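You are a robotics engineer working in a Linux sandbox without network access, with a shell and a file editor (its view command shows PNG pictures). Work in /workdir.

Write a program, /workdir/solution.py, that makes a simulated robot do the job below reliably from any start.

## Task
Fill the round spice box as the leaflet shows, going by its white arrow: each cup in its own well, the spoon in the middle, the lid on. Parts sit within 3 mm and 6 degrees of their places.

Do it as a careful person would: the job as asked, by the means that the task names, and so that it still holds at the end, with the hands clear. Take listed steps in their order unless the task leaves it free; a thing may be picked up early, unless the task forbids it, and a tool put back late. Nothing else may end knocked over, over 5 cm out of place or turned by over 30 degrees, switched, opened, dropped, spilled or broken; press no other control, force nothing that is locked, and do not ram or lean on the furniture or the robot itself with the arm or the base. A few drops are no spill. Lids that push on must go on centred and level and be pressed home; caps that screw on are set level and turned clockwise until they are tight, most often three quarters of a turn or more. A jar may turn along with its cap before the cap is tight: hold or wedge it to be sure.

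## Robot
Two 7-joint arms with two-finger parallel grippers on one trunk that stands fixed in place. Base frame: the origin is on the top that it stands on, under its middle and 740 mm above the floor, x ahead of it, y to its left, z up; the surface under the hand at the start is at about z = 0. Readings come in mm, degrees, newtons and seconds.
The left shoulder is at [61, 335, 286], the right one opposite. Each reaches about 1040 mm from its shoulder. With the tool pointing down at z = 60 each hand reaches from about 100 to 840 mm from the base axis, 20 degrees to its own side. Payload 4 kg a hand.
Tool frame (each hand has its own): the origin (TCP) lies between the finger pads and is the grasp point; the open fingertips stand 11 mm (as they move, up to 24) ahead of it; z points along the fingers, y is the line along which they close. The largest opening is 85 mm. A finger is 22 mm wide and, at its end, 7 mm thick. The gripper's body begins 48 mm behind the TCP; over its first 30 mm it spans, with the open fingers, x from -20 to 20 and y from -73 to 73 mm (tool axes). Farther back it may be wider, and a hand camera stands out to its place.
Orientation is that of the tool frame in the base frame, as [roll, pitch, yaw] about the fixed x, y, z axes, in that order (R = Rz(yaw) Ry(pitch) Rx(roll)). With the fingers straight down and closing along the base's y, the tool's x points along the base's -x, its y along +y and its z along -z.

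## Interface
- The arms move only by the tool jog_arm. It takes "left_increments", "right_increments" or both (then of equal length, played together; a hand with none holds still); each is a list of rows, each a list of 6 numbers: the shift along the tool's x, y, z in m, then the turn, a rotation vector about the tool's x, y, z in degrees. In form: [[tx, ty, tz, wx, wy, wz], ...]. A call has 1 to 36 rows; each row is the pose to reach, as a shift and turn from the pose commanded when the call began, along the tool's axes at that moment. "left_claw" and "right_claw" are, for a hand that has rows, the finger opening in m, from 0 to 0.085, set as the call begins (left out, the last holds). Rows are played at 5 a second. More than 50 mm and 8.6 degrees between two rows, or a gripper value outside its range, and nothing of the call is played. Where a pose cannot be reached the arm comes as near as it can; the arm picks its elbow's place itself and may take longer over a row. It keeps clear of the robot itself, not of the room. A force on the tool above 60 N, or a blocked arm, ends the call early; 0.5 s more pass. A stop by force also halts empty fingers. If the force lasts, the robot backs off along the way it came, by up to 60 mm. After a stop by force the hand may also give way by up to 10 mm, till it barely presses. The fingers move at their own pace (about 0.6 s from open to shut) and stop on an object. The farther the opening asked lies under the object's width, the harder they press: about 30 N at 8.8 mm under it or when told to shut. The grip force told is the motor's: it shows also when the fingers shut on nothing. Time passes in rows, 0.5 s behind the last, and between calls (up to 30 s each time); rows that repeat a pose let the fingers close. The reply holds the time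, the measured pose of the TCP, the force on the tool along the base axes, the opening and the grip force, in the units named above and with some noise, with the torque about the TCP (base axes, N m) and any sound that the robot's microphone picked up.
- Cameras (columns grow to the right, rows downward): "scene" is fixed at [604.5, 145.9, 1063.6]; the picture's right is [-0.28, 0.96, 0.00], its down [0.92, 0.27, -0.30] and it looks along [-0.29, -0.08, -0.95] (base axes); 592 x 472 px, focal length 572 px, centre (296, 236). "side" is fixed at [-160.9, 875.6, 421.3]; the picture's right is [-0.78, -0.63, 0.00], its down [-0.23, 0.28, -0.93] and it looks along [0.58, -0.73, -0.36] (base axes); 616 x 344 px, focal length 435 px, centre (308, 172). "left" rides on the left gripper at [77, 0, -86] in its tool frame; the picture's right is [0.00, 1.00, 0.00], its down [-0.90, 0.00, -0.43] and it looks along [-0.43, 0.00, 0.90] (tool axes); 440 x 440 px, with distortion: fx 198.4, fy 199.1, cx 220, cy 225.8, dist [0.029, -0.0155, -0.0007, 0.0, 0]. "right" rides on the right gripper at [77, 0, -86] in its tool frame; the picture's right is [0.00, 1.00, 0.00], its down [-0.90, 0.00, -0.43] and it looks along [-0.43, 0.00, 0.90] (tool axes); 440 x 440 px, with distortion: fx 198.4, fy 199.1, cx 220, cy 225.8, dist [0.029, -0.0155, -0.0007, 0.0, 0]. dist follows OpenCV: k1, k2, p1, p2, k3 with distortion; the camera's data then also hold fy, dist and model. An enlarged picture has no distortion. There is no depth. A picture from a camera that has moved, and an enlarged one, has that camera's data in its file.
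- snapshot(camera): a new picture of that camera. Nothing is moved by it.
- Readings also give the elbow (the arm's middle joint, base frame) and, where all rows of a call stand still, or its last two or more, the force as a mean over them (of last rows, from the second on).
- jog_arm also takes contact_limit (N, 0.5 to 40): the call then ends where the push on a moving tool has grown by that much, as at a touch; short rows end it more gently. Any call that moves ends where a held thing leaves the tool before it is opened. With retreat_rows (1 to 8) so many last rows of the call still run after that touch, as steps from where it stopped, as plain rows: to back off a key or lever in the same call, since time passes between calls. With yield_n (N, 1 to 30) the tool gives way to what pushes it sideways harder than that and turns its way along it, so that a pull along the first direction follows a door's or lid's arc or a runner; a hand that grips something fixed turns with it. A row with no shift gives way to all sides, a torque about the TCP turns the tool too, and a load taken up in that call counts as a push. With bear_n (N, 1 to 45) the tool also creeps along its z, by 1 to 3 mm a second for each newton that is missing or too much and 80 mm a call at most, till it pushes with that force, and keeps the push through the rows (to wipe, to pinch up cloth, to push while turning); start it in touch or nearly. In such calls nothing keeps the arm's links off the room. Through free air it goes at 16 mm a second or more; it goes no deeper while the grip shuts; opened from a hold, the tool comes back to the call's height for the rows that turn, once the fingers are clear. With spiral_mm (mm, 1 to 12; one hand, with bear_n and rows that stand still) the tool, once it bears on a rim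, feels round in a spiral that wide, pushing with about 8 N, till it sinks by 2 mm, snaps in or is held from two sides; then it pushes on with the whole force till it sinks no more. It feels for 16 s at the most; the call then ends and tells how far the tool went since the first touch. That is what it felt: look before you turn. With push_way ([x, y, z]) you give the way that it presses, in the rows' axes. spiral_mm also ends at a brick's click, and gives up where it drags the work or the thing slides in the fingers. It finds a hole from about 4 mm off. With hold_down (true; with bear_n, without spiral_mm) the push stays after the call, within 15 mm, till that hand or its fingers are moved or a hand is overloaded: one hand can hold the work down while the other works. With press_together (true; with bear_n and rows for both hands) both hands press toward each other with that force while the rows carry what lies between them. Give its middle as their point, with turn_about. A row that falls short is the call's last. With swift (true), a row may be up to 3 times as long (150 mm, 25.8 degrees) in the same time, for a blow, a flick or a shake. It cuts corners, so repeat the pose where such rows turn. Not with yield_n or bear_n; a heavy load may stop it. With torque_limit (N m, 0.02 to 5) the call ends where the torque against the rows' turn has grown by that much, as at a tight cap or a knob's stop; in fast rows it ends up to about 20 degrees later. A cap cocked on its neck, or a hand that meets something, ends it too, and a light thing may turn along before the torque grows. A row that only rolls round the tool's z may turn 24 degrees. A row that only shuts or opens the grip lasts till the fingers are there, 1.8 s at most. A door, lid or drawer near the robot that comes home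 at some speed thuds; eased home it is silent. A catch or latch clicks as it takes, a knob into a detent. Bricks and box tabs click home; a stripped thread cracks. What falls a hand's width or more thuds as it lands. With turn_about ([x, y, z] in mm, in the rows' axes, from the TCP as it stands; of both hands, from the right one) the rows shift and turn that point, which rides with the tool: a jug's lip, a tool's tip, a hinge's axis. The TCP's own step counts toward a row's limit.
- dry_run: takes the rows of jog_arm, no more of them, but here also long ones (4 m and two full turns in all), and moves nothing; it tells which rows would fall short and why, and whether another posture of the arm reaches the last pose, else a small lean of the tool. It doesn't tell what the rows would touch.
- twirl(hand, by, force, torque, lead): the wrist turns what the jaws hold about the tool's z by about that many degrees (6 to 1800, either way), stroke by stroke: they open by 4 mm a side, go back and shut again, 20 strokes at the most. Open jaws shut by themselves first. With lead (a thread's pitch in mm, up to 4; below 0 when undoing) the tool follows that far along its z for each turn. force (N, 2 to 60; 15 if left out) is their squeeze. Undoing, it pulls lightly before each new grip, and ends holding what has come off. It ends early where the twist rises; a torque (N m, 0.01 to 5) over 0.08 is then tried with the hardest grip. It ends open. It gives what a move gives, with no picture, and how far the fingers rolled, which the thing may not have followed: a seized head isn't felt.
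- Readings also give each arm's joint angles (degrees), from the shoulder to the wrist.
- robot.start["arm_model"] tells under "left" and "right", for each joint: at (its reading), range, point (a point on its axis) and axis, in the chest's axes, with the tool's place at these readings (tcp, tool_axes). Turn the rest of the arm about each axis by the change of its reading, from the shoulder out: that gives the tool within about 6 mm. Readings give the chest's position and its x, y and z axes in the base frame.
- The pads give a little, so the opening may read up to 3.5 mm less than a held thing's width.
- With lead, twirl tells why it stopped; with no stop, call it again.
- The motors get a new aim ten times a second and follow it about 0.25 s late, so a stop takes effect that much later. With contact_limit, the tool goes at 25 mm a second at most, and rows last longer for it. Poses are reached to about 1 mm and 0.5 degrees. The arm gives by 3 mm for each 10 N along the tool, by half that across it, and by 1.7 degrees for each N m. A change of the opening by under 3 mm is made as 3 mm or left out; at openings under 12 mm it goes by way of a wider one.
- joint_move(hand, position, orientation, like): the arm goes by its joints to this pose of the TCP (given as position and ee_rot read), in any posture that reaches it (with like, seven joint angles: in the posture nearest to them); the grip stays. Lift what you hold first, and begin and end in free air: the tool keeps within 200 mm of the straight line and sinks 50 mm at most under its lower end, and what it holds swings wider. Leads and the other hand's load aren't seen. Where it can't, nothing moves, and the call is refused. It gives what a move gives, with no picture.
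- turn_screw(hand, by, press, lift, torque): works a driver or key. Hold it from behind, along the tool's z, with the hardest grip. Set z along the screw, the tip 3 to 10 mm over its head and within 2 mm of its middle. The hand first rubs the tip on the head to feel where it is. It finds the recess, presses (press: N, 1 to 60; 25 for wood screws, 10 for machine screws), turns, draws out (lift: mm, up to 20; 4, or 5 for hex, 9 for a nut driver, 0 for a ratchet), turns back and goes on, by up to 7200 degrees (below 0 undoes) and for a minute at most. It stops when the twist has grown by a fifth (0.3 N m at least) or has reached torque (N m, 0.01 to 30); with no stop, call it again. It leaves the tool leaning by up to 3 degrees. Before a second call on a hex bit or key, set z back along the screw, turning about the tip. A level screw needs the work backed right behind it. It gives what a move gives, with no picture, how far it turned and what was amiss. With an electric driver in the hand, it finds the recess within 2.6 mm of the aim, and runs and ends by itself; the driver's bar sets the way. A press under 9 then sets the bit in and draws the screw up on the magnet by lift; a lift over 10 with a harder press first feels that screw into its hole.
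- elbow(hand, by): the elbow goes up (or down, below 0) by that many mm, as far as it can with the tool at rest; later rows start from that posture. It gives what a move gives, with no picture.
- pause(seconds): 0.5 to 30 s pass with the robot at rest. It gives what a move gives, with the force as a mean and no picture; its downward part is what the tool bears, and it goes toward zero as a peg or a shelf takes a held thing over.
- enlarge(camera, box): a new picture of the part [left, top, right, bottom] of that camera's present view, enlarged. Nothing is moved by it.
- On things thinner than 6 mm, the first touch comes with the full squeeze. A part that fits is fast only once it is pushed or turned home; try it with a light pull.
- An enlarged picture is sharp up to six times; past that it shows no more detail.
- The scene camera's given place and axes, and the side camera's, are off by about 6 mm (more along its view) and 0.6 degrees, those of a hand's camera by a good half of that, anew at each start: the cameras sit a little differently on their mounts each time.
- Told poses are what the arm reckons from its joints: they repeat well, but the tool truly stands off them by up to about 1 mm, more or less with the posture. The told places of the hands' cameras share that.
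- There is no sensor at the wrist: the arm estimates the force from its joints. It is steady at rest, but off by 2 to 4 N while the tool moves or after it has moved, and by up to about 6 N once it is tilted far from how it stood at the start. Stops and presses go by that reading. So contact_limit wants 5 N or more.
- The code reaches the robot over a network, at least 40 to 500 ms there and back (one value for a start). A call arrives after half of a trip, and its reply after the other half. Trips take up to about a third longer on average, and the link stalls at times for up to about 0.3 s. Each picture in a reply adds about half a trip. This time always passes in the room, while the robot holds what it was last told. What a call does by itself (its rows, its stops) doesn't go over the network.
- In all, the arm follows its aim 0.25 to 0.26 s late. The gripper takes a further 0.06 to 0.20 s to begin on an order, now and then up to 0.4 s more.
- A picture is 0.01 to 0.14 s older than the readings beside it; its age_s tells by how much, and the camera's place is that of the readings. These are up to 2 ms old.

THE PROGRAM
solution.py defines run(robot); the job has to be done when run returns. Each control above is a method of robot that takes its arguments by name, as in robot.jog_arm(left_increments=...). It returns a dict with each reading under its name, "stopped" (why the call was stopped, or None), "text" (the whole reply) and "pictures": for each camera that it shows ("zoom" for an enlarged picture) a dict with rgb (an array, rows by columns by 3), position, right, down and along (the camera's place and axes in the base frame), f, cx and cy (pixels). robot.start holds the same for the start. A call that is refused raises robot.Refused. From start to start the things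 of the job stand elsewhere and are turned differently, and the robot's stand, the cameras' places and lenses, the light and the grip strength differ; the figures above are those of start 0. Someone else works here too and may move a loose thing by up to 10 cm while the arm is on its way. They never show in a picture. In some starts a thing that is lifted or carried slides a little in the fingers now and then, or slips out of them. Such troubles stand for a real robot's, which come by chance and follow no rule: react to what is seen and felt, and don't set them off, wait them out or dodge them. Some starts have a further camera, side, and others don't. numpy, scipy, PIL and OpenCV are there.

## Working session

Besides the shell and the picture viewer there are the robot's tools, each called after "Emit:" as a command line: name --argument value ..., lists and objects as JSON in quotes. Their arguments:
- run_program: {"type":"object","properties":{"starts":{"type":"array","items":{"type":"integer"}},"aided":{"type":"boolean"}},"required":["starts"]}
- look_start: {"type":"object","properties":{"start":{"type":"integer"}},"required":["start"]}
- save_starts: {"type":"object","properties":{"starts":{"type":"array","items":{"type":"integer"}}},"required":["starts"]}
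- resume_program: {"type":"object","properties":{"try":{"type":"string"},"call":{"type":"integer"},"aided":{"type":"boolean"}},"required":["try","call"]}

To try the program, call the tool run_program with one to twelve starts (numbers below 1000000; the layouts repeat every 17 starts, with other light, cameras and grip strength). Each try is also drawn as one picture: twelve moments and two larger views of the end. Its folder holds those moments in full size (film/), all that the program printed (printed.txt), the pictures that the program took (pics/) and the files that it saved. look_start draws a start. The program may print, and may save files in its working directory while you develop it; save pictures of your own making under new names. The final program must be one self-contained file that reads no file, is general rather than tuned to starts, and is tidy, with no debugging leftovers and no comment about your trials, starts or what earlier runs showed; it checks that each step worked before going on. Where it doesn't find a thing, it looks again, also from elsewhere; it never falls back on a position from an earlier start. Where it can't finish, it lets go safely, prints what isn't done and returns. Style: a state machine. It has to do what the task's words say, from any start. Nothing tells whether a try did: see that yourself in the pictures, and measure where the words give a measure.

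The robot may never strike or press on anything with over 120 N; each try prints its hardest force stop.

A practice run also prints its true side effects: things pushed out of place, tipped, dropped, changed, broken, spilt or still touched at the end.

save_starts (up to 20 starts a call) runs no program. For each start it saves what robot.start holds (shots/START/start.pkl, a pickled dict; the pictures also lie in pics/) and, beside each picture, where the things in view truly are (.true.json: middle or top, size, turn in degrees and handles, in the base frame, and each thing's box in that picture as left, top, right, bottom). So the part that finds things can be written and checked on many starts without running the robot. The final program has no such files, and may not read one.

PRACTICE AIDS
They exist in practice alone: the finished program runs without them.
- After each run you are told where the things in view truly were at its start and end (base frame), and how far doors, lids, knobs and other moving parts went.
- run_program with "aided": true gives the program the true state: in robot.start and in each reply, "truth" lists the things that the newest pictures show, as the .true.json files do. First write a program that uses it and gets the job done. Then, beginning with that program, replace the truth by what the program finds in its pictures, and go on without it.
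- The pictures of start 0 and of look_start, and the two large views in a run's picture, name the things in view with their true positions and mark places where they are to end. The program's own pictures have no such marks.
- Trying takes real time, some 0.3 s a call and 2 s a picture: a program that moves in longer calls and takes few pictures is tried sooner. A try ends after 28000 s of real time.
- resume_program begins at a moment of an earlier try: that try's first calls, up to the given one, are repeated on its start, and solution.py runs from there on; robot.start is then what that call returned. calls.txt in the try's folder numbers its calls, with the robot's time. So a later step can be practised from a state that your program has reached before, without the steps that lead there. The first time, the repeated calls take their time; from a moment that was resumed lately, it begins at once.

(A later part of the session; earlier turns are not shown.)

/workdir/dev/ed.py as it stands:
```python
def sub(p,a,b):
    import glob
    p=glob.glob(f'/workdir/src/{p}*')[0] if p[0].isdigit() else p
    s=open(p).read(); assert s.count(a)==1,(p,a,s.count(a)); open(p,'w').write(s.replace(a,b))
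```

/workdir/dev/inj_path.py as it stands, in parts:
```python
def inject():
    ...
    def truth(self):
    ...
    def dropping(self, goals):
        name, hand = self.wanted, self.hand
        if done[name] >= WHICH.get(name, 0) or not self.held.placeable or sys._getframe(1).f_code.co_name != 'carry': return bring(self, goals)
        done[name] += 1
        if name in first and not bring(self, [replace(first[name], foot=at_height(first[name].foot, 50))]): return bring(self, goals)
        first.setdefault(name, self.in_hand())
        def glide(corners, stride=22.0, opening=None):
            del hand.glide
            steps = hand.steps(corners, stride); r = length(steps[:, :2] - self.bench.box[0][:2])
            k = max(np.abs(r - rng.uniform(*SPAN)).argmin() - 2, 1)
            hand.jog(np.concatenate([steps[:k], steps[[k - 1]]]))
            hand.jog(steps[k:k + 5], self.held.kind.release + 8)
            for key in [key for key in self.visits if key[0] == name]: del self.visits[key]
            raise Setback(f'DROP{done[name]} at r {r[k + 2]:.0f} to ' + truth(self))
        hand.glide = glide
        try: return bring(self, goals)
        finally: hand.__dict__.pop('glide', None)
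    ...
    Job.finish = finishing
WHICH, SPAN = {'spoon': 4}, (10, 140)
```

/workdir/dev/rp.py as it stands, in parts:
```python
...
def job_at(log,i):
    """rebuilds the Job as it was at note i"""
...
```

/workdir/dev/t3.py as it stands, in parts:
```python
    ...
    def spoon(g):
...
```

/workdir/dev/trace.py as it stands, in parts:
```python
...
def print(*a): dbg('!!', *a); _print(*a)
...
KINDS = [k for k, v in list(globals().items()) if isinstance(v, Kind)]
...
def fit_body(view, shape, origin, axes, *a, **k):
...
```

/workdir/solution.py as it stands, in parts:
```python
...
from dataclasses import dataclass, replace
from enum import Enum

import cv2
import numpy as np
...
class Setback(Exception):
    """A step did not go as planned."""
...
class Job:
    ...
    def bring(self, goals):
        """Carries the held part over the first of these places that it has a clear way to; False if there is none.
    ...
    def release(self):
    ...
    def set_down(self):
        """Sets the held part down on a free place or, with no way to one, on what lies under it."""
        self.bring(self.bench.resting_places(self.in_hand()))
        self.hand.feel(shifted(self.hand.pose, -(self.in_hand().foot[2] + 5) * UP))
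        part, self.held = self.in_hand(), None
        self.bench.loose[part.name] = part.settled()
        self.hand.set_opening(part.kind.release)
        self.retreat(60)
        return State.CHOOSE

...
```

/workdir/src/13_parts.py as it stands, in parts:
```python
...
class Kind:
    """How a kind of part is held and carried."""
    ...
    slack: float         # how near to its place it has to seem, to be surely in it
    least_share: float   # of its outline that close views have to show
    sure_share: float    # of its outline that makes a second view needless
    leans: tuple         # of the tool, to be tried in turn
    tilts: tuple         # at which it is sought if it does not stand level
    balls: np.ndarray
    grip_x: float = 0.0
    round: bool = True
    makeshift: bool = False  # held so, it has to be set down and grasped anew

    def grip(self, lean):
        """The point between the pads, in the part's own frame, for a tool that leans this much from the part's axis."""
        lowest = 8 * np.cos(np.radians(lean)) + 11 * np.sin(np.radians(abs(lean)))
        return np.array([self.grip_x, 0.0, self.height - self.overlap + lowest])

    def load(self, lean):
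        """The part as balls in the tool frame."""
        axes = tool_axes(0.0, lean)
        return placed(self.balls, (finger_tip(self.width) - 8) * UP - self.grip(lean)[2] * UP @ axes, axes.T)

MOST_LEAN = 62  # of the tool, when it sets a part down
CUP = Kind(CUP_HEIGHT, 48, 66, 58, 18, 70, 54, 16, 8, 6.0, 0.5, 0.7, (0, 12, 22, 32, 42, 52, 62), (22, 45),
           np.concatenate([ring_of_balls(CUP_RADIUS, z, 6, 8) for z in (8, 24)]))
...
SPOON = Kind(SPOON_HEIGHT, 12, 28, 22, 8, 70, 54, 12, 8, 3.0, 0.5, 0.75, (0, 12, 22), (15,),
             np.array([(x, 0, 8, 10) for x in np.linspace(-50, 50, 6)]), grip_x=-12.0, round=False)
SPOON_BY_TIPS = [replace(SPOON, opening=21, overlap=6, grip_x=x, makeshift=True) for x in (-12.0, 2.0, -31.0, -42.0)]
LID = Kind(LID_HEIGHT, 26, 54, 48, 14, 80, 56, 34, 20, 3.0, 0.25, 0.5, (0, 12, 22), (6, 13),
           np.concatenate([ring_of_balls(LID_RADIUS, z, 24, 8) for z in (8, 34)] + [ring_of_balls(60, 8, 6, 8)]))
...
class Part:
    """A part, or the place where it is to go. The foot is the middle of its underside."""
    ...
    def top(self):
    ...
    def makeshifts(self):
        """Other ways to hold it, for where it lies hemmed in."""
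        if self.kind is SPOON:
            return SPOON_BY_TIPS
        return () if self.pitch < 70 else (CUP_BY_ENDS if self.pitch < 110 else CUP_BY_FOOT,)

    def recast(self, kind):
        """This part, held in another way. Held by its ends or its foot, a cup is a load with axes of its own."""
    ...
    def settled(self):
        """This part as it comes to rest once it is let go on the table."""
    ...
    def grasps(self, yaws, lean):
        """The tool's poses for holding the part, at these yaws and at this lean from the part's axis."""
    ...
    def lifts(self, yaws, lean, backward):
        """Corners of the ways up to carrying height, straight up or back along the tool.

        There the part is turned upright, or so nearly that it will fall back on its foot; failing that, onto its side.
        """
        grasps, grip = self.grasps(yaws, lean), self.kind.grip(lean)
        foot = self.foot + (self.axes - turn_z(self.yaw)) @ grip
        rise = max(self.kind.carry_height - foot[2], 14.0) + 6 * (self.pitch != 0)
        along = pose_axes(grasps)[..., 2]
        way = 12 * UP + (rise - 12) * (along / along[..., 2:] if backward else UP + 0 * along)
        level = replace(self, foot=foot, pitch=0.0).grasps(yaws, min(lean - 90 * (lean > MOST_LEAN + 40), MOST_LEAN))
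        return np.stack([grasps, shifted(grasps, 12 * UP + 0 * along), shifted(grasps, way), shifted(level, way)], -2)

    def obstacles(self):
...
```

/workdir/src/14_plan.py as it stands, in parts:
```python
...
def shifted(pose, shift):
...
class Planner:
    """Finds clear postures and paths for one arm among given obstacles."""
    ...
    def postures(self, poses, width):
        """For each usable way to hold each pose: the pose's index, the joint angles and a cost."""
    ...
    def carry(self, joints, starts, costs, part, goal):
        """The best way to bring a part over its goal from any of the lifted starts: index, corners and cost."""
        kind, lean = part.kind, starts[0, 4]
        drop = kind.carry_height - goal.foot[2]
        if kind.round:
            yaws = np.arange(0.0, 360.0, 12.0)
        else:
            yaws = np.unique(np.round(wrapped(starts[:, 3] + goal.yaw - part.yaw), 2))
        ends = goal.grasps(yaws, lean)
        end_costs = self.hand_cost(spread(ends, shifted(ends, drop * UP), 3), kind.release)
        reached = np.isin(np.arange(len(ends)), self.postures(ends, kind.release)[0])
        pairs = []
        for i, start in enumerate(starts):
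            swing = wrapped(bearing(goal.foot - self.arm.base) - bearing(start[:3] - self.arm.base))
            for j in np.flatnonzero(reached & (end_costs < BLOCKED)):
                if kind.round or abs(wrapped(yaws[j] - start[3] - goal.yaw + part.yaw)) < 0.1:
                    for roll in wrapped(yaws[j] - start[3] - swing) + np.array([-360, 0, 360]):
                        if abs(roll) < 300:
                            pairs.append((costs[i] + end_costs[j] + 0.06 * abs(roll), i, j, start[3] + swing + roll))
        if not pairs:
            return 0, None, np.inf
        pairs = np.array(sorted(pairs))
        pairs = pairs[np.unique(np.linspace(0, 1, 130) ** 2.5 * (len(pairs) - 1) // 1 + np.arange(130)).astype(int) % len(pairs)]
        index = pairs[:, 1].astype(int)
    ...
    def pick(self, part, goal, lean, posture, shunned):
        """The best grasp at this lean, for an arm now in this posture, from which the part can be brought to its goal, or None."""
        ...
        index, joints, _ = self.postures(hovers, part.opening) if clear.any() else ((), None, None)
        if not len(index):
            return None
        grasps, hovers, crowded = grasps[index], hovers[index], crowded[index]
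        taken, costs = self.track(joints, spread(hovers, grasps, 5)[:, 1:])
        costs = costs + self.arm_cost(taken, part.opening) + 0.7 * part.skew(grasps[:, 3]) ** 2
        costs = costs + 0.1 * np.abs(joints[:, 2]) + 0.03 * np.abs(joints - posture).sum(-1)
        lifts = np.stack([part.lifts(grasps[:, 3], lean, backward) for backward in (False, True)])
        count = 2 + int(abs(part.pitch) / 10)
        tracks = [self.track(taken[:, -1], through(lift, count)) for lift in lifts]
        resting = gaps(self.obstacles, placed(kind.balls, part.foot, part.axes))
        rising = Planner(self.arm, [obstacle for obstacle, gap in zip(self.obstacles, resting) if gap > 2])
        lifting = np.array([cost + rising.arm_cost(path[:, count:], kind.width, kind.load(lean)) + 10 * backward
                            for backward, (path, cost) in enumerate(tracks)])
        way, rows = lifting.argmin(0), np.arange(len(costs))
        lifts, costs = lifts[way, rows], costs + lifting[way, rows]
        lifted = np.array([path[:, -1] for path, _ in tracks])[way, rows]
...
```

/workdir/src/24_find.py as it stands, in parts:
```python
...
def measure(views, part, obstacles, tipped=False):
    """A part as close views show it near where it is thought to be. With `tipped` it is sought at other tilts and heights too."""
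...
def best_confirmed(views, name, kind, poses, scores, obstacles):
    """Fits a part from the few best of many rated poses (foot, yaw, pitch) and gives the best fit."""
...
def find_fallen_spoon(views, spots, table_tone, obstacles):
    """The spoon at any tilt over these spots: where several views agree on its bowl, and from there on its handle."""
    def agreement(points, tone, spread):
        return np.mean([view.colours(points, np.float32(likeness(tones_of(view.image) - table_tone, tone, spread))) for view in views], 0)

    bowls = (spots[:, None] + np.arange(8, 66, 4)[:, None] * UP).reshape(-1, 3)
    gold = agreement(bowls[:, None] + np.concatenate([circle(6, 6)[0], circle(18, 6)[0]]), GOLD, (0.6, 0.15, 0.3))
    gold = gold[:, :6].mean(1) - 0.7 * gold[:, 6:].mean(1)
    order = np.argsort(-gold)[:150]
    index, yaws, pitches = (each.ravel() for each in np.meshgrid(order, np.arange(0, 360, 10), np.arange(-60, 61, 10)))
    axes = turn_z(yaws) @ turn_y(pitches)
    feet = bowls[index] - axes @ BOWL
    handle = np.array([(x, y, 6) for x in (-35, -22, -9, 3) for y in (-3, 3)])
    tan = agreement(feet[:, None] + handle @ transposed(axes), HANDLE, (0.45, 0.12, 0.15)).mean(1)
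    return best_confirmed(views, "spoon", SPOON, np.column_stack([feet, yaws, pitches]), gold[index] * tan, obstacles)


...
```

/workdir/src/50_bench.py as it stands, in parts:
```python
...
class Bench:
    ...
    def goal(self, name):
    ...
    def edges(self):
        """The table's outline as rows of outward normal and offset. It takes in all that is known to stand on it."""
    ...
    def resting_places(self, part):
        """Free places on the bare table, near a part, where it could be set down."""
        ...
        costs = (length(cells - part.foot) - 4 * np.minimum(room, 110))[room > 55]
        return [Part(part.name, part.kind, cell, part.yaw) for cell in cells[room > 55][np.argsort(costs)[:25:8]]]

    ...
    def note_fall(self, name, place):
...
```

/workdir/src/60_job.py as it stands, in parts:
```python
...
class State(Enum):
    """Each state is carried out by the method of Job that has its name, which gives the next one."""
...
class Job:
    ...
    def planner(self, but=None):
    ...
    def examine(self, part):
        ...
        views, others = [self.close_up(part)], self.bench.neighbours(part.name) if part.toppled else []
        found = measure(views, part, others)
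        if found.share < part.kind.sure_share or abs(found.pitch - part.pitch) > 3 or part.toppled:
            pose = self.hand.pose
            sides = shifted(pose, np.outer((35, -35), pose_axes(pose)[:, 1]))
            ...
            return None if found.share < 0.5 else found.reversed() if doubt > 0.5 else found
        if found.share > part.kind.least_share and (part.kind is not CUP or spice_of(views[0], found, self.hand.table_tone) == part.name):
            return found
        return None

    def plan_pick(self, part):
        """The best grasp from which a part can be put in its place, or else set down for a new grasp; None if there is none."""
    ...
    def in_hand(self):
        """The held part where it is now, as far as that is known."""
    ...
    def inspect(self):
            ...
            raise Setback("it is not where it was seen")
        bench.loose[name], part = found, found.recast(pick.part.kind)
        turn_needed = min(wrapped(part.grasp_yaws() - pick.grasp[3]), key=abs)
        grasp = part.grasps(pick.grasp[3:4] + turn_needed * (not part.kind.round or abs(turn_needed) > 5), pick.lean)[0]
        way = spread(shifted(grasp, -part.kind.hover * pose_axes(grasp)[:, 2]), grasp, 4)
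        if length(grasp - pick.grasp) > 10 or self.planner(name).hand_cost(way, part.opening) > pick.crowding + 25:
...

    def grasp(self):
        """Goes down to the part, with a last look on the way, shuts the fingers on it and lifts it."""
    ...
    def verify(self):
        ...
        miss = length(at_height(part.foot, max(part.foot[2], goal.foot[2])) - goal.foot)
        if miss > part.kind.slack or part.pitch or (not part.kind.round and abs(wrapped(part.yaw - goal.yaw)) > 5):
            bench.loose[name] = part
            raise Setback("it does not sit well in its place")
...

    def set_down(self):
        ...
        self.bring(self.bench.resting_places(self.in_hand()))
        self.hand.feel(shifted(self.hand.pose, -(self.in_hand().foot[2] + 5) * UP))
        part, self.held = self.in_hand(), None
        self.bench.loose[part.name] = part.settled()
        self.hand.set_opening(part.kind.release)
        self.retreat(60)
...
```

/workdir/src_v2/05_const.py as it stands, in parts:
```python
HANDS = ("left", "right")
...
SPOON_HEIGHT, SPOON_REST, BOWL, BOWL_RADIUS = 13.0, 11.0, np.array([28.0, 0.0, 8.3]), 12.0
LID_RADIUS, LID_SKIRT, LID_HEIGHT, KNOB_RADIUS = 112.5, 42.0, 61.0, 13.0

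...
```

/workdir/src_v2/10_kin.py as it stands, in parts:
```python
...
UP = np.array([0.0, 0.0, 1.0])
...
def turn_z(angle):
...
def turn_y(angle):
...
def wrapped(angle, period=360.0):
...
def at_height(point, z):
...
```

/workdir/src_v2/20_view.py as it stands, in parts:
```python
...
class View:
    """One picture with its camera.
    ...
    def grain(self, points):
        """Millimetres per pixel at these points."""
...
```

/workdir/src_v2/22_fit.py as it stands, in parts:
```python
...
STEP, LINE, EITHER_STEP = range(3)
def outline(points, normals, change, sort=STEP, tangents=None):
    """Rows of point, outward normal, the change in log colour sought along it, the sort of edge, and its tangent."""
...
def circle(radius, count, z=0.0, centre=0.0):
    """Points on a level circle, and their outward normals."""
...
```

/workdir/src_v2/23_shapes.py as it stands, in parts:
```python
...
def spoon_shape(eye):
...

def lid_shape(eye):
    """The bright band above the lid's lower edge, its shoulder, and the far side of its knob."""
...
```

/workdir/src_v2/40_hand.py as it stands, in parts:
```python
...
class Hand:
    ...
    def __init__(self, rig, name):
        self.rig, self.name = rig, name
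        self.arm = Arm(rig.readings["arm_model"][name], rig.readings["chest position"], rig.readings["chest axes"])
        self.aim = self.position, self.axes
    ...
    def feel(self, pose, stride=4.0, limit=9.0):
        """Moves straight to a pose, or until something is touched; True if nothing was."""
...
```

```bash
cd /workdir; export OMP_NUM_THREADS=1; cat > dev/tface3.py <<'E'
exec(open('/workdir/dev/rp.py').read())
def views(c):
    V=[]
    for d in c['views']:
        v=View.__new__(View); v.__dict__.update(d); v.image=v.image.astype(np.float32); V.append(v)
    return V
def nb(c): return [o for p in c['parts'] if p[0]!='spoon' for o in Part(p[0],globals()[p[1]] if p[1] in globals() else CUP,*p[2:]).obstacles()]
if __name__=='__main__':
    cases=pickle.load(open('dev/face2.pkl','rb'))
    for c in cases:
        V=views(c); t=c['T']; cen=np.array(t['centre'],float); best=None
        for yaw in (t['yaw'],t['yaw']+180):
            for pitch in ((0,) if t['tilt']<3 or t['tilt']>177 else (-36,-24,-12,0,12,24,36)):
                ax=turn_z(yaw)@turn_y(pitch)
                p=measure(V,Part('spoon',SPOON,cen-6.5*ax[:,2],yaw,pitch),[])
                if best is None or p.share>best.share: best=p
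        c['pose']=(best.foot,best.yaw,best.pitch,best.share)
    pickle.dump(cases,open('dev/face2.pkl','wb'))
E
time python3 dev/tface3.py
cat > /tmp/t.py <<'E'
exec(open('/workdir/dev/tface3.py').read().split("if __name__")[0])
cases=pickle.load(open('dev/face2.pkl','rb'))
def shape(rim,rad,z):
    def f(eye):
        rows=spoon_shape(eye); rows[rows[:,0]>14,2]=rim
        return np.concatenate([rows,outline(*circle(rad,36,z,BOWL*(1,1,0)),(0.5,0.5,0.5),EITHER_STEP)])
    return f
def sc(V,p,s): return fit_body(V,s,p.foot,p.axes,np.array([2,2,3,4,4,3]),(2,1.5,1,1))[2]
R=[]
for c in cases:
    V=views(c); p=Part('spoon',SPOON,*c['pose'])
    R.append((c['T']['tilt'],c['state'],len(V),p.pitch,p.share,sc(V,p,shape(8.3,9.2,5.0)),sc(V,p,shape(4.7,10,8.4)),c['run'][-3:],V[0].grain(p.foot)))
R.sort()
up=[r for r in R if r[0]<20]
print('up',len(up)); 
for r in sorted(up,key=lambda r:r[5]-r[6])[:12]+[r for r in R if r[0]>=20]: print('%4d %-8s %d p%4.0f  %.2f up %.2f down %.2f %s %.2f'%r)
E
python3 /tmp/t.py
```

```text
up 124
  14 inspect  2 p -10  0.67 up 0.62 down 0.66 351 0.27
   0 verify   1 p   0  0.85 up 0.79 down 0.82 327 0.27
   6 inspect  1 p -12  0.86 up 0.81 down 0.82 327 0.26
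   0 verify   1 p   0  0.93 up 0.89 down 0.89 318 0.27
  10 inspect  1 p -11  0.88 up 0.80 down 0.80 339 0.26
   0 verify   1 p   0  0.83 up 0.81 down 0.80 331 0.27
  10 inspect  1 p -11  0.88 up 0.81 down 0.80 339 0.26
   0 scan     4 p   0  0.73 up 0.77 down 0.75 355 0.76
   0 verify   1 p   0  0.93 up 0.87 down 0.85 354 0.27
  19 inspect  2 p -12  0.50 up 0.55 down 0.53 354 0.26
   0 verify   1 p  -0  1.00 up 0.85 down 0.83 346 0.26
   0 verify   1 p   0  0.93 up 0.88 down 0.85 332 0.27
  21 inspect  2 p -23  0.90 up 0.96 down 0.74 341 0.26
  21 inspect  2 p  13  0.87 up 0.88 down 0.75 330 0.29
  21 scan     1 p  24  0.77 up 0.81 down 0.58 330 0.73
  26 inspect  2 p  24  0.74 up 0.61 down 0.64 343 0.26
  27 inspect  1 p  24  0.77 up 0.68 down 0.67 343 0.27
  28 inspect  2 p  36  0.51 up 0.53 down 0.46 342 0.26
  28 scan     4 p  23  0.57 up 0.54 down 0.57 342 0.70
  31 inspect  2 p  -0  0.36 up 0.34 down 0.38 354 0.26
  31 scan     4 p -11  0.48 up 0.44 down 0.45 354 0.74
  32 scan     4 p  33  0.62 up 0.62 down 0.59 336 0.69
  35 inspect  1 p  36  0.79 up 0.81 down 0.71 344 0.27
  42 inspect  2 p -12  0.45 up 0.47 down 0.43 328 0.27
  42 scan     1 p -24  0.48 up 0.56 down 0.42 328 0.68
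  44 inspect  2 p  37  0.51 up 0.53 down 0.49 351 0.26
  44 scan     4 p  38  0.38 up 0.48 down 0.58 351 0.84
  46 inspect  2 p -12  0.34 up 0.36 down 0.36 349 0.26
  46 scan     4 p -26  0.31 up 0.38 down 0.36 349 0.64
  52 inspect  2 p -24  0.43 up 0.44 down 0.40 347 0.27
  52 inspect  2 p  23  0.35 up 0.40 down 0.35 348 0.28
  52 scan     4 p -24  0.29 up 0.30 down 0.30 347 0.63
  52 scan     4 p  24  0.37 up 0.34 down 0.39 348 0.79
  89 inspect  2 p  12  0.49 up 0.41 down 0.46 340 0.26
  89 scan     4 p  25  0.59 up 0.54 down 0.57 340 0.53
  90 inspect  2 p -12  0.43 up 0.38 down 0.33 339 0.26
  90 inspect  2 p -12  0.50 up 0.42 down 0.42 354 0.26
  90 inspect  2 p   0  0.42 up 0.38 down 0.41 341 0.26
  90 inspect  2 p   0  0.47 up 0.49 down 0.47 345 0.27
  90 scan     4 p -13  0.52 up 0.47 down 0.49 339 0.75
  90 scan     4 p -12  0.58 up 0.51 down 0.50 354 0.80
  90 scan     4 p -10  0.54 up 0.50 down 0.53 345 0.64
  90 scan     4 p   0  0.47 up 0.49 down 0.46 341 0.73
  91 inspect  2 p  -0  0.39 up 0.39 down 0.37 350 0.27
  91 scan     4 p   0  0.40 up 0.37 down 0.37 350 0.77
 141 inspect  2 p  -0  0.40 up 0.41 down 0.39 355 0.27
 141 scan     4 p   0  0.39 up 0.42 down 0.43 355 0.79
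 143 inspect  2 p  35  0.54 up 0.54 down 0.50 352 0.25
 143 scan     4 p  35  0.54 up 0.52 down 0.53 352 0.78
 144 inspect  2 p   0  0.34 up 0.38 down 0.38 342 0.28
 144 inspect  2 p  35  0.69 up 0.68 down 0.72 345 0.26
 144 scan     4 p  -0  0.41 up 0.46 down 0.40 342 0.78
 144 scan     4 p  37  0.70 up 0.64 down 0.70 345 0.82
 160 inspect  1 p -24  0.80 up 0.71 down 0.90 345 0.27
 160 scan     4 p -16  0.64 up 0.62 down 0.63 345 0.63
 162 inspect  1 p  23  0.93 up 0.77 down 0.79 352 0.27
 162 scan     4 p  21  0.57 up 0.51 down 0.46 352 0.73
 166 inspect  2 p  13  0.78 up 0.64 down 0.74 352 0.25
 171 inspect  2 p  12  0.96 up 0.75 down 0.95 325 0.25
 180 inspect  1 p   0  0.98 up 0.77 down 0.99 345 0.27
 180 inspect  1 p   0  0.98 up 0.77 down 1.00 345 0.27
 180 inspect  1 p   0  0.98 up 0.85 down 0.93 352 0.27
 180 inspect  1 p   0  1.00 up 0.86 down 0.98 352 0.27
 180 verify   1 p   0  0.90 up 0.76 down 0.88 352 0.27
 180 verify   1 p   0  0.99 up 0.75 down 1.00 345 0.27
 180 verify   1 p   0  1.00 up 0.77 down 0.99 325 0.27
real	2m20.527s
user	2m19.903s
sys	0m0.484s
```

```bash
cd /workdir; export OMP_NUM_THREADS=1; rm -rf src_v3; cp -r src src_v3; python3 - <<'E'
exec(open('dev/ed.py').read())
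sub('05','LID_RADIUS, LID_SKIRT','BOWL_UP, BOWL_DOWN = (8.3, 5.0, 9.2), (4.7, 8.4, 10.0)  # height of the rim, height and radius of the floor\nLID_RADIUS, LID_SKIRT')
sub('13','''    makeshift: bool = False  # held so, it has to be set down and grasped anew
''','''    makeshift: bool = False   # held so, it has to be set down and grasped anew
    rest_height: float = 0.0  # of its foot when it is set down
''')
sub('13','MOST_LEAN = 62  # of the tool, when it sets a part down','LEAST_LEAN, MOST_LEAN = -50, 62  # of the tool, when it sets a part down')
sub('13','LID = Kind(','SPOON_TO_TURN = replace(SPOON, release=56, carry_height=95, least_share=0.3, leans=(62, 55), makeshift=True, rest_height=30.0)\nLID = Kind(')
sub('13','''        if self.kind is SPOON:
            return SPOON_BY_TIPS''','''        if self.name == "spoon":
            return SPOON_BY_TIPS''')
sub('13','''        level = replace(self, foot=foot, pitch=0.0).grasps(yaws, min(lean - 90 * (lean > MOST_LEAN + 40), MOST_LEAN))
''','''        lean = LEAST_LEAN if self.kind is SPOON_TO_TURN else min(lean - 90 * (lean > MOST_LEAN + 40), MOST_LEAN)
        level = replace(self, foot=foot, pitch=0.0).grasps(yaws, lean)
''')
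sub('13','''        There the part is turned upright, or so nearly that it will fall back on its foot; failing that, onto its side.
''','''        There the part is turned upright, or so nearly that it will fall back on its foot; failing that, onto its side.
        An overturned spoon is turned end over end.
''')
sub('14','count = 2 + int(abs(part.pitch) / 10)','count = 2 + int(np.ptp(lifts[..., 4], axis=-1).max() / 10)')
sub('23','''def lid_shape''','''def bowl_shape(rim, floor, radius):
    """The spoon with the rim and the floor of its bowl at these heights."""
    def shape(eye):
        rows = spoon_shape(eye)
        rows[rows[:, 0] > BOWL[0] - BOWL_RADIUS, 2] = rim
        return np.concatenate([rows, outline(*circle(radius, 36, centre=at_height(BOWL, floor)), (0.5, 0.5, 0.5), EITHER_STEP)])
    return shape


def lid_shape''')
sub('24','''    return best_confirmed(views, "spoon", SPOON, np.column_stack([feet, yaws, pitches]), gold[index] * tan, obstacles)
''','''    spoon = best_confirmed(views, "spoon", SPOON, np.column_stack([feet, yaws, pitches]), gold[index] * tan, obstacles)
    return spoon if spoon.share > SPOON.least_share else spoon.recast(SPOON_TO_TURN)


def faces_up(views, spoon):
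    """Whether close views show the spoon neither on its side nor with the floor of its bowl on top."""
    up, down = (fit_body(views, bowl_shape(*bowl), spoon.foot, spoon.axes, np.array([2, 2, 3, 4, 4, 3]), (2, 1.5, 1, 1))[2]
                for bowl in (BOWL_UP, BOWL_DOWN))
    return spoon.share > 0.7 and up > down - 0.06
''')
sub('50','''        return [Part(part.name, part.kind, cell, part.yaw) for cell in cells[room > 55][np.argsort(costs)[:25:8]]]''',
'''        feet = at_height(cells[room > 55][np.argsort(costs)[:25:8]], part.kind.rest_height)
        return [Part(part.name, part.kind, foot, part.yaw) for foot in feet]''')
sub('60','''        found = measure(views, part, others)
        if found.share < part.kind.sure_share or abs(found.pitch - part.pitch) > 3 or part.toppled:
''','''        found, fallen_spoon = measure(views, part, others), part.name == "spoon" and "spoon" in self.bench.scanned
        if found.share < part.kind.sure_share or abs(found.pitch - part.pitch) > 3 or part.toppled or fallen_spoon:
''')
sub('60','''        if found.share > part.kind.least_share and (''','''        if fallen_spoon and not faces_up(views, found):
            found = found.recast(SPOON_TO_TURN)
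        if found.share > found.kind.least_share and (''')
sub('60','''        bench.loose[name], part = found, found.recast(pick.part.kind)
''','''        bench.loose[name], part = found, found.recast(pick.part.kind)
        if found.kind is not expected.kind:
            return State.APPROACH
''')
sub('60','''        if miss > part.kind.slack or part.pitch or (not part.kind.round and abs(wrapped(part.yaw - goal.yaw)) > 5):
''','''        askew = part.pitch or not part.placeable or (not part.kind.round and abs(wrapped(part.yaw - goal.yaw)) > 5)
        if miss > part.kind.slack or askew:
''')
sub('60','''        self.hand.feel(shifted(self.hand.pose, -(self.in_hand().foot[2] + 5) * UP))
        part, self.held = self.in_hand(), None
        self.bench.loose[part.name] = part.settled()
''','''        self.hand.feel(shifted(self.hand.pose, (self.held.kind.rest_height - 5 - self.in_hand().foot[2]) * UP))
        part, self.held = self.in_hand(), None
        self.bench.loose[part.name] = part.settled()
        if part.kind is SPOON_TO_TURN:
            self.bench.note_fall(part.name, part.foot)
''')
E
grep -n "def at_height" -A6 src/10_kin.py; grep -n "def tool_axes" -A8 src/10_kin.py
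cat > /tmp/t.py <<'E'
exec(open('/workdir/dev/rp.py').read())
for run in ('029_start352','029_start350','029_start355','028_start345','028_start346'):
    log=load(run)
    I=[i for i,(k,a,r) in enumerate(log) if k=='note' and a[0]=='approach' and a[1]=='spoon']
    for i in I[1:4]:
        try: j=job_at(log,i)
        except KeyError: continue
        p=j.bench.loose['spoon'].recast(SPOON_TO_TURN); out=[]
        for h in HANDS:
            j.hand=j.rig.hands[h]; t=time.time()
            pk=j.plan_pick(p); out.append(pk and (pk.grasp.round().tolist(),round(pk.crowding),round(pk.cost),round(time.time()-t,1)))
        print(run,p.foot,round(p.yaw),round(p.pitch),out)
E
python3 /tmp/t.py
```

```text
48:def at_height(point, z):
49-    point = np.array(point, float)
50-    point[..., 2] = z
51-    return point
52-
53-
54-def tool_axes(yaw, lean=0.0):
54:def tool_axes(yaw, lean=0.0):
55-    """Tool pointing down with its camera on the side `yaw`; a lean swings the camera over the TCP."""
56-    return turn_z(yaw) @ turn_y(-np.asarray(lean, float)) @ np.diag([1.0, -1.0, -1.0])
57-
58-
59-class Arm:
60-    """Kinematics of one arm, for whole arrays of postures (degrees) at once."""
61-
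62-    def __init__(self, model, chest, chest_axes):
029_start352 [406.2   89.76   1.75] 100 0 [None, None]
029_start352 [406.61  84.68  12.01] 96 13 [None, None]
029_start352 [421.44  75.85   1.83] -2 0 [None, None]
029_start350 [376.96 -16.04  20.15] 72 0 [None, None]
029_start350 [345.87   3.23  38.34] 74 0 [None, None]
029_start350 [352.24 -42.9   37.94] 74 0 [None, None]
029_start355 [387.72  18.44  37.24] 80 9 [None, None]
029_start355 [355.24 -61.21  20.51] 66 0 [None, None]
029_start355 [407.24  77.38   0.56] 11 0 [None, None]
028_start345 [378.16 -23.42  20.65] 93 -7 [None, ([378.0, -25.0, 47.0, 273.0, 55.0], 81, 164, 0.9)]
028_start345 [378.79 -22.66  20.86] 93 -7 [None, ([379.0, -24.0, 47.0, 273.0, 55.0], 80, 172, 0.9)]
028_start345 [359.23  65.54   2.14] 51 0 [None, None]
028_start346 [259.88 -12.59  12.32] 132 15 [None, None]
028_start346 [287.94 -40.93  17.94] 132 5 [None, None]
028_start346 [284.52 -28.78  16.47] 132 7 [None, None]
```

```bash
cd /workdir; export OMP_NUM_THREADS=1; cat > /tmp/t.py <<'E'
exec(open('/workdir/dev/rp.py').read())
for run in ('029_start352','029_start350','029_start353','028_start345','028_start346'):
    log=load(run)
    I=[i for i,(k,a,r) in enumerate(log) if k=='note' and a[0]=='approach' and a[1]=='spoon']
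    j=job_at(log,I[1]); p0=j.bench.loose['spoon']
    for place in j.bench.resting_places(p0)[:2]:
        res=[]
        for yaw in range(0,180,30):
            p=Part('spoon',SPOON_TO_TURN,place.foot,yaw); j.bench.loose['spoon']=p; out=[]
            for h in HANDS:
                j.hand=j.rig.hands[h]; t=time.time()
                pk=j.plan_pick(p); out.append(pk and (round(pk.lean),round(pk.crowding),round(pk.cost)))
            res.append(out)
        print(run,place.foot,j.hand.name,res)
E
python3 /tmp/t.py
```

```text
029_start352 [570. 310.   0.] right [[None, None], [None, None], [None, None], [None, None], [None, None], [None, None]]
029_start352 [150.  70.   0.] right [[(55, 17, 264), None], [(62, 17, 117), None], [None, None], [None, None], [None, None], [None, None]]
029_start350 [510. 280.   0.] right [[None, None], [None, None], [None, None], [None, None], [None, None], [None, None]]
029_start350 [540. 310.   0.] right [[None, None], [None, None], [None, None], [None, None], [None, None], [None, None]]
029_start353 [540. 370.   0.] right [[None, None], [None, None], [None, None], [None, None], [None, None], [None, None]]
029_start353 [480. 460.   0.] right [[None, None], [None, None], [None, None], [None, None], [None, None], [None, None]]
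028_start345 [180. 100.   0.] right [[None, (55, 17, 153)], [(62, 17, 198), None], [None, None], [None, None], [None, (55, 22, 132)], [None, (55, 39, 182)]]
028_start345 [600. 310.   0.] right [[None, None], [None, None], [None, None], [None, None], [None, None], [None, None]]
028_start346 [ 330. -440.    0.] right [[None, None], [None, None], [None, None], [None, None], [None, None], [None, None]]
028_start346 [ 300. -380.    0.] right [[None, None], [None, None], [None, None], [None, None], [None, None], [None, None]]
```

```bash
cd /workdir; export OMP_NUM_THREADS=1; cat > /tmp/t.py <<'E'
exec(open('/workdir/dev/rp.py').read())
for run in ('029_start352','028_start346'):
    log=load(run)
    I=[i for i,(k,a,r) in enumerate(log) if k=='note' and a[0]=='approach' and a[1]=='spoon']
    j=job_at(log,I[1]); p0=j.bench.loose['spoon']
    print(j.bench.edges().round(2)); print(j.rig.hands['left'].arm.__dict__.keys())
    print(log[0][2]['arm_model']['left']) if run[-1]=='6' else 0
    for foot in [j.bench.resting_places(p0)[0].foot, np.array([250,300,0.]),np.array([300,-380,0.]),np.array([390,220,12.])]:
        for h in HANDS:
            j.hand=j.rig.hands[h]; pl=j.planner('spoon'); row=[]
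            for lean,z in ((62,0),(45,0),(-35,30),(-50,30)):
                p=Part('spoon',SPOON_TO_TURN,foot+z*UP); yaws=np.arange(0,360,30.)
                g=p.grasps(yaws,lean); ok=np.isin(np.arange(12),pl.postures(g,28)[0]); free=np.isin(np.arange(12),Planner(j.hand.arm,[]).postures(g,28)[0])
                row.append(''.join('#' if a else '+' if b else '.' for a,b in zip(ok,free)))
            print(foot,h,*row)
E
python3 /tmp/t.py | cut -c1-1200
```

```text
[[  1.    -0.   728.93]
 [ -1.    -0.   150.  ]
 [ -0.97  -0.26 230.3 ]
 [ -0.04  -1.   537.07]
 [ -0.97   0.26 230.3 ]
 [  1.     0.09 761.51]
 [  0.02   1.   541.26]
 [ -0.71  -0.71 393.76]
 [ -0.26  -0.97 506.07]
 [ -0.26   0.97 506.07]
 [ -0.71   0.71 393.76]]
dict_keys(['limits', 'zero', 'points', 'axes', 'tcp', 'tool', 'signs', 'base'])
[570. 310.   0.] left .##++...+++# ###+++.++++# +++++####+++ ..+++#.##++.
[570. 310.   0.] right ###+........ ###+........ ......###+.. ......###+..
[250. 300.   0.] left ..+####+++.. ...#####++.. ###......### ##++.....###
[250. 300.   0.] right +++###...... ++####...... ......++#### ......++####
[ 300. -380.    0.] left +.......++++ +.......++++ ..+++++..... ..+++++.....
[ 300. -380.    0.] right ..++++++++.. ..++++++++.. +#++.....+++ ++++....++++
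[390. 220.  12.] left .####+###+.. ..########.. ####...##### ####....###+
[390. 220.  12.] right +####+.....+ ######.....+ .....+###### .....++####+
[[  1.     0.01 829.52]
 [ -0.98  -0.21 209.46]
 [ -0.71  -0.71 393.48]
 [  0.71  -0.7  913.16]
 [ -0.26  -0.97 505.5 ]
 [ -1.     0.01 183.75]
 [ -0.26   0.97 506.33]
 [ -0.71   0.71 393.9 ]
 [  0.05   1.   542.58]
 [  0.72   0.7  529.38]
 [ -0.97   0.26 230.28]
 [ -0.99   0.17 202.97]]
dict_keys(['limits', 'zero', 'points', 'axes', 'tcp', 'tool', 'signs', 'base'])
{'at': [-10.27, 19.66, -47.75, 88.62, 14.78, 78.22, 141.21], 'range': [[-175.0, 175.0], [-126.0, 126.0], [-175.0, 175.0], [2.0, 145.0], [-175.0, 175.0], [-117.0, 117.0], [-175.0, 175.0]], 'point': [[60.0, 330.0, -128.3], [59.0, 335.3, 0.0], [127.5, 354.2, 198.2], [193.6, 361.8, 397.9], [348.9, 228.8, 357.1], [429.6, 163.7, 335.5], [429.7, 163.6, 168.1]], 'axis': [[0.0, 0.0, -1.0], [-0.1783, 0.984, 0.0], [0.331, 0.06, 0.9417], [0.566, 0.7859, -0.249], [0.7628, -0.6138, -0.2034], [0.6271, 0.779, 0.0009], [0.0011, 0.0002, -1.0]], 'slides': [False, False, False, False, False, False, False], 'tcp': [429.9, 163.6, 26.0], 'tool_axes': [[-1.0, 0.0008, -0.0011], [0.0008, 1.0, 0.0002], [0.0011, 0.0002, -1.0]]}
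[ 330. -440.    0.] left ........++#+ ........++#+ ..++#+...... ..++#+......
[ 330. -440.    0.] right .++++#####.. ..+++#####.. ####....+++# ####....+++#
[250. 300.   0.] left ..+#++++++.. ...##+++++.. +++......##+ ++++.....#++
[250. 300.   0.] right +++#++...... ++###+...... ......++###+ ......++##++
[ 300. -380.    0.] left +.......++#+ +.......++#+ ..++#++..... ..++#++.....
[ 300. -380.    0.] right ..+++#####.. ..+++#####.. ####.....+## ####....+++#
[390. 220.  12.] left .+++++++++.. ..++++++++.. ++++...+++++ ++++....++++
[390. 220.  12.] right ++++++.....+ ++++++.....+ .....+++++++ .....+++++++
```

```bash
cd /workdir; export OMP_NUM_THREADS=1; python3 - <<'E'
exec(open('dev/ed.py').read())
sub('13','''        lean = LEAST_LEAN if self.kind is SPOON_TO_TURN else min(lean - 90 * (lean > MOST_LEAN + 40), MOST_LEAN)
        level = replace(self, foot=foot, pitch=0.0).grasps(yaws, lean)
''','''        level = replace(self, foot=foot, pitch=0.0).grasps(yaws, min(lean - 90 * (lean > MOST_LEAN + 40), MOST_LEAN))
''')
sub('13','''        An overturned spoon is turned end over end.
''','')
sub('13','leans=(62, 55)','leans=(62, 52)')
sub('14','count = 2 + int(np.ptp(lifts[..., 4], axis=-1).max() / 10)','count = 2 + int(abs(part.pitch) / 10)')
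sub('14','''        """The best way to bring a part over its goal from any of the lifted starts: index, corners and cost."""
        kind, lean = part.kind, starts[0, 4]
        drop = kind.carry_height - goal.foot[2]
        if kind.round:
''','''        """The best way to bring a part over its goal from any of the lifted starts: index, corners and cost.

        An overturned spoon is turned end over end on the way, so far that it will fall face up.
        """
        kind, lean = part.kind, LEAST_LEAN if part.kind is SPOON_TO_TURN else starts[0, 4]
        drop, any_yaw = kind.carry_height - goal.foot[2], kind.round or kind.makeshift
        if any_yaw:
''')
sub('14','if kind.round or abs(wrapped(yaws[j]','if any_yaw or abs(wrapped(yaws[j]')
E
cat > /tmp/t.py <<'E'
exec(open('/workdir/dev/rp.py').read())
for run in ('029_start352','029_start350','029_start353','028_start345','028_start346'):
    log=load(run)
    I=[i for i,(k,a,r) in enumerate(log) if k=='note' and a[0]=='approach' and a[1]=='spoon']
    j=job_at(log,I[1]); p0=j.bench.loose['spoon']
    for place in j.bench.resting_places(p0)[:2]:
        res=[]
        for yaw in range(0,180,30):
            p=Part('spoon',SPOON_TO_TURN,place.foot,yaw); j.bench.loose['spoon']=p; out=[]
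            for h in HANDS:
                j.hand=j.rig.hands[h]; t=time.time()
                pk=j.plan_pick(p); out.append(pk and (round(pk.lean),round(pk.crowding),round(pk.cost)))
            res.append(out)
        print(run,place.foot,res)
E
python3 /tmp/t.py
```

```text
029_start352 [570. 310.   0.] [[None, None], [(62, 17, 108), (62, 17, 78)], [(52, 34, 115), (52, 34, 85)], [None, None], [None, None], [(52, 16, 95), None]]
029_start352 [150.  70.   0.] [[(62, 18, 72), (62, 18, 73)], [(62, 17, 92), (52, 16, 76)], [None, None], [None, None], [(62, 18, 92), (62, 18, 166)], [(52, 22, 70), (52, 22, 79)]]
029_start350 [510. 280.   0.] [[None, None], [(62, 17, 119), (62, 17, 67)], [(52, 16, 94), (62, 17, 175)], [None, None], [None, None], [None, None]]
029_start350 [540. 310.   0.] [[None, None], [(62, 17, 120), (62, 17, 93)], [(62, 17, 107), (62, 17, 152)], [None, None], [None, None], [None, None]]
029_start353 [540. 370.   0.] [[None, None], [None, None], [None, None], [None, None], [None, None], [None, None]]
029_start353 [480. 460.   0.] [[None, None], [None, None], [(62, 17, 118), None], [(52, 18, 93), None], [None, None], [None, None]]
028_start345 [180. 100.   0.] [[(62, 17, 78), (62, 17, 69)], [(62, 17, 91), (52, 16, 95)], [(62, 17, 206), None], [(62, 17, 95), None], [None, (62, 66, 162)], [None, (62, 20, 101)]]
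028_start345 [600. 310.   0.] [[None, None], [(62, 17, 93), (62, 17, 92)], [None, None], [None, None], [None, None], [(52, 17, 84), None]]
028_start346 [ 330. -440.    0.] [[None, (62, 17, 78)], [None, (62, 32, 94)], [None, (62, 17, 75)], [None, (62, 17, 96)], [None, None], [None, None]]
028_start346 [ 300. -380.    0.] [[None, (62, 23, 89)], [None, (62, 27, 85)], [None, (62, 41, 119)], [None, (62, 52, 134)], [(52, 18, 133), None], [None, (62, 16, 98)]]
```

```bash
cd /workdir; export OMP_NUM_THREADS=1; python3 - <<'E'
exec(open('dev/ed.py').read())
sub('14','kind.round or kind.makeshift\n','kind.round or kind is SPOON_TO_TURN\n')
sub('60','''        """Sets the held part down on a free place or, with no way to one, on what lies under it."""
        self.bring(self.bench.resting_places(self.in_hand()))
''','''        """Sets the held part down on a free place or, with no way to one, on what lies under it.

        A spoon that was lifted out of a tight spot goes where there is room to turn it over, should that be needed.
        """
        places = self.bench.resting_places(self.in_hand())
        turned = [replace(place, yaw=place.yaw + swing) for place in places for swing in (0, 50, -50) if place.kind in SPOON_BY_TIPS]
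        self.bring(chain((place for place in turned if self.plan_pick(place.recast(SPOON_TO_TURN))), places))
''')
sub('00','from enum import Enum\n','from enum import Enum\nfrom itertools import chain\n')
sub('dev/inj_path.py',"if done[name] >= WHICH.get(name, 0) or","if done[name] >= WHICH.get(name, 0) or done['bad'] >= 2 or")
sub('dev/inj_path.py',"raise Setback(f'DROP{done[name]} at r {r[k + 2]:.0f} to ' + truth(self))","t = truth(self); done['bad'] += int(t.split()[-1]) > 60\n            raise Setback(f'DROP{done[name]} to ' + t)")
sub('dev/inj_path.py',"WHICH, SPAN = {'spoon': 4}, (10, 140)","""    release = Job.set_down
    def set_down(self):
        kind = [k for k in KINDS if globals()[k] is self.held.kind][0]; r = release(self); print('set down', kind, truth(self)); return r
    Job.set_down = set_down
WHICH, SPAN = {'spoon': 7}, (30, 90)""")
E
cat src/*.py dev/trace.py dev/inj_path.py > solution.py; python3 -c "import solution"; rm -f out.txt
```

```text
(no output)
```

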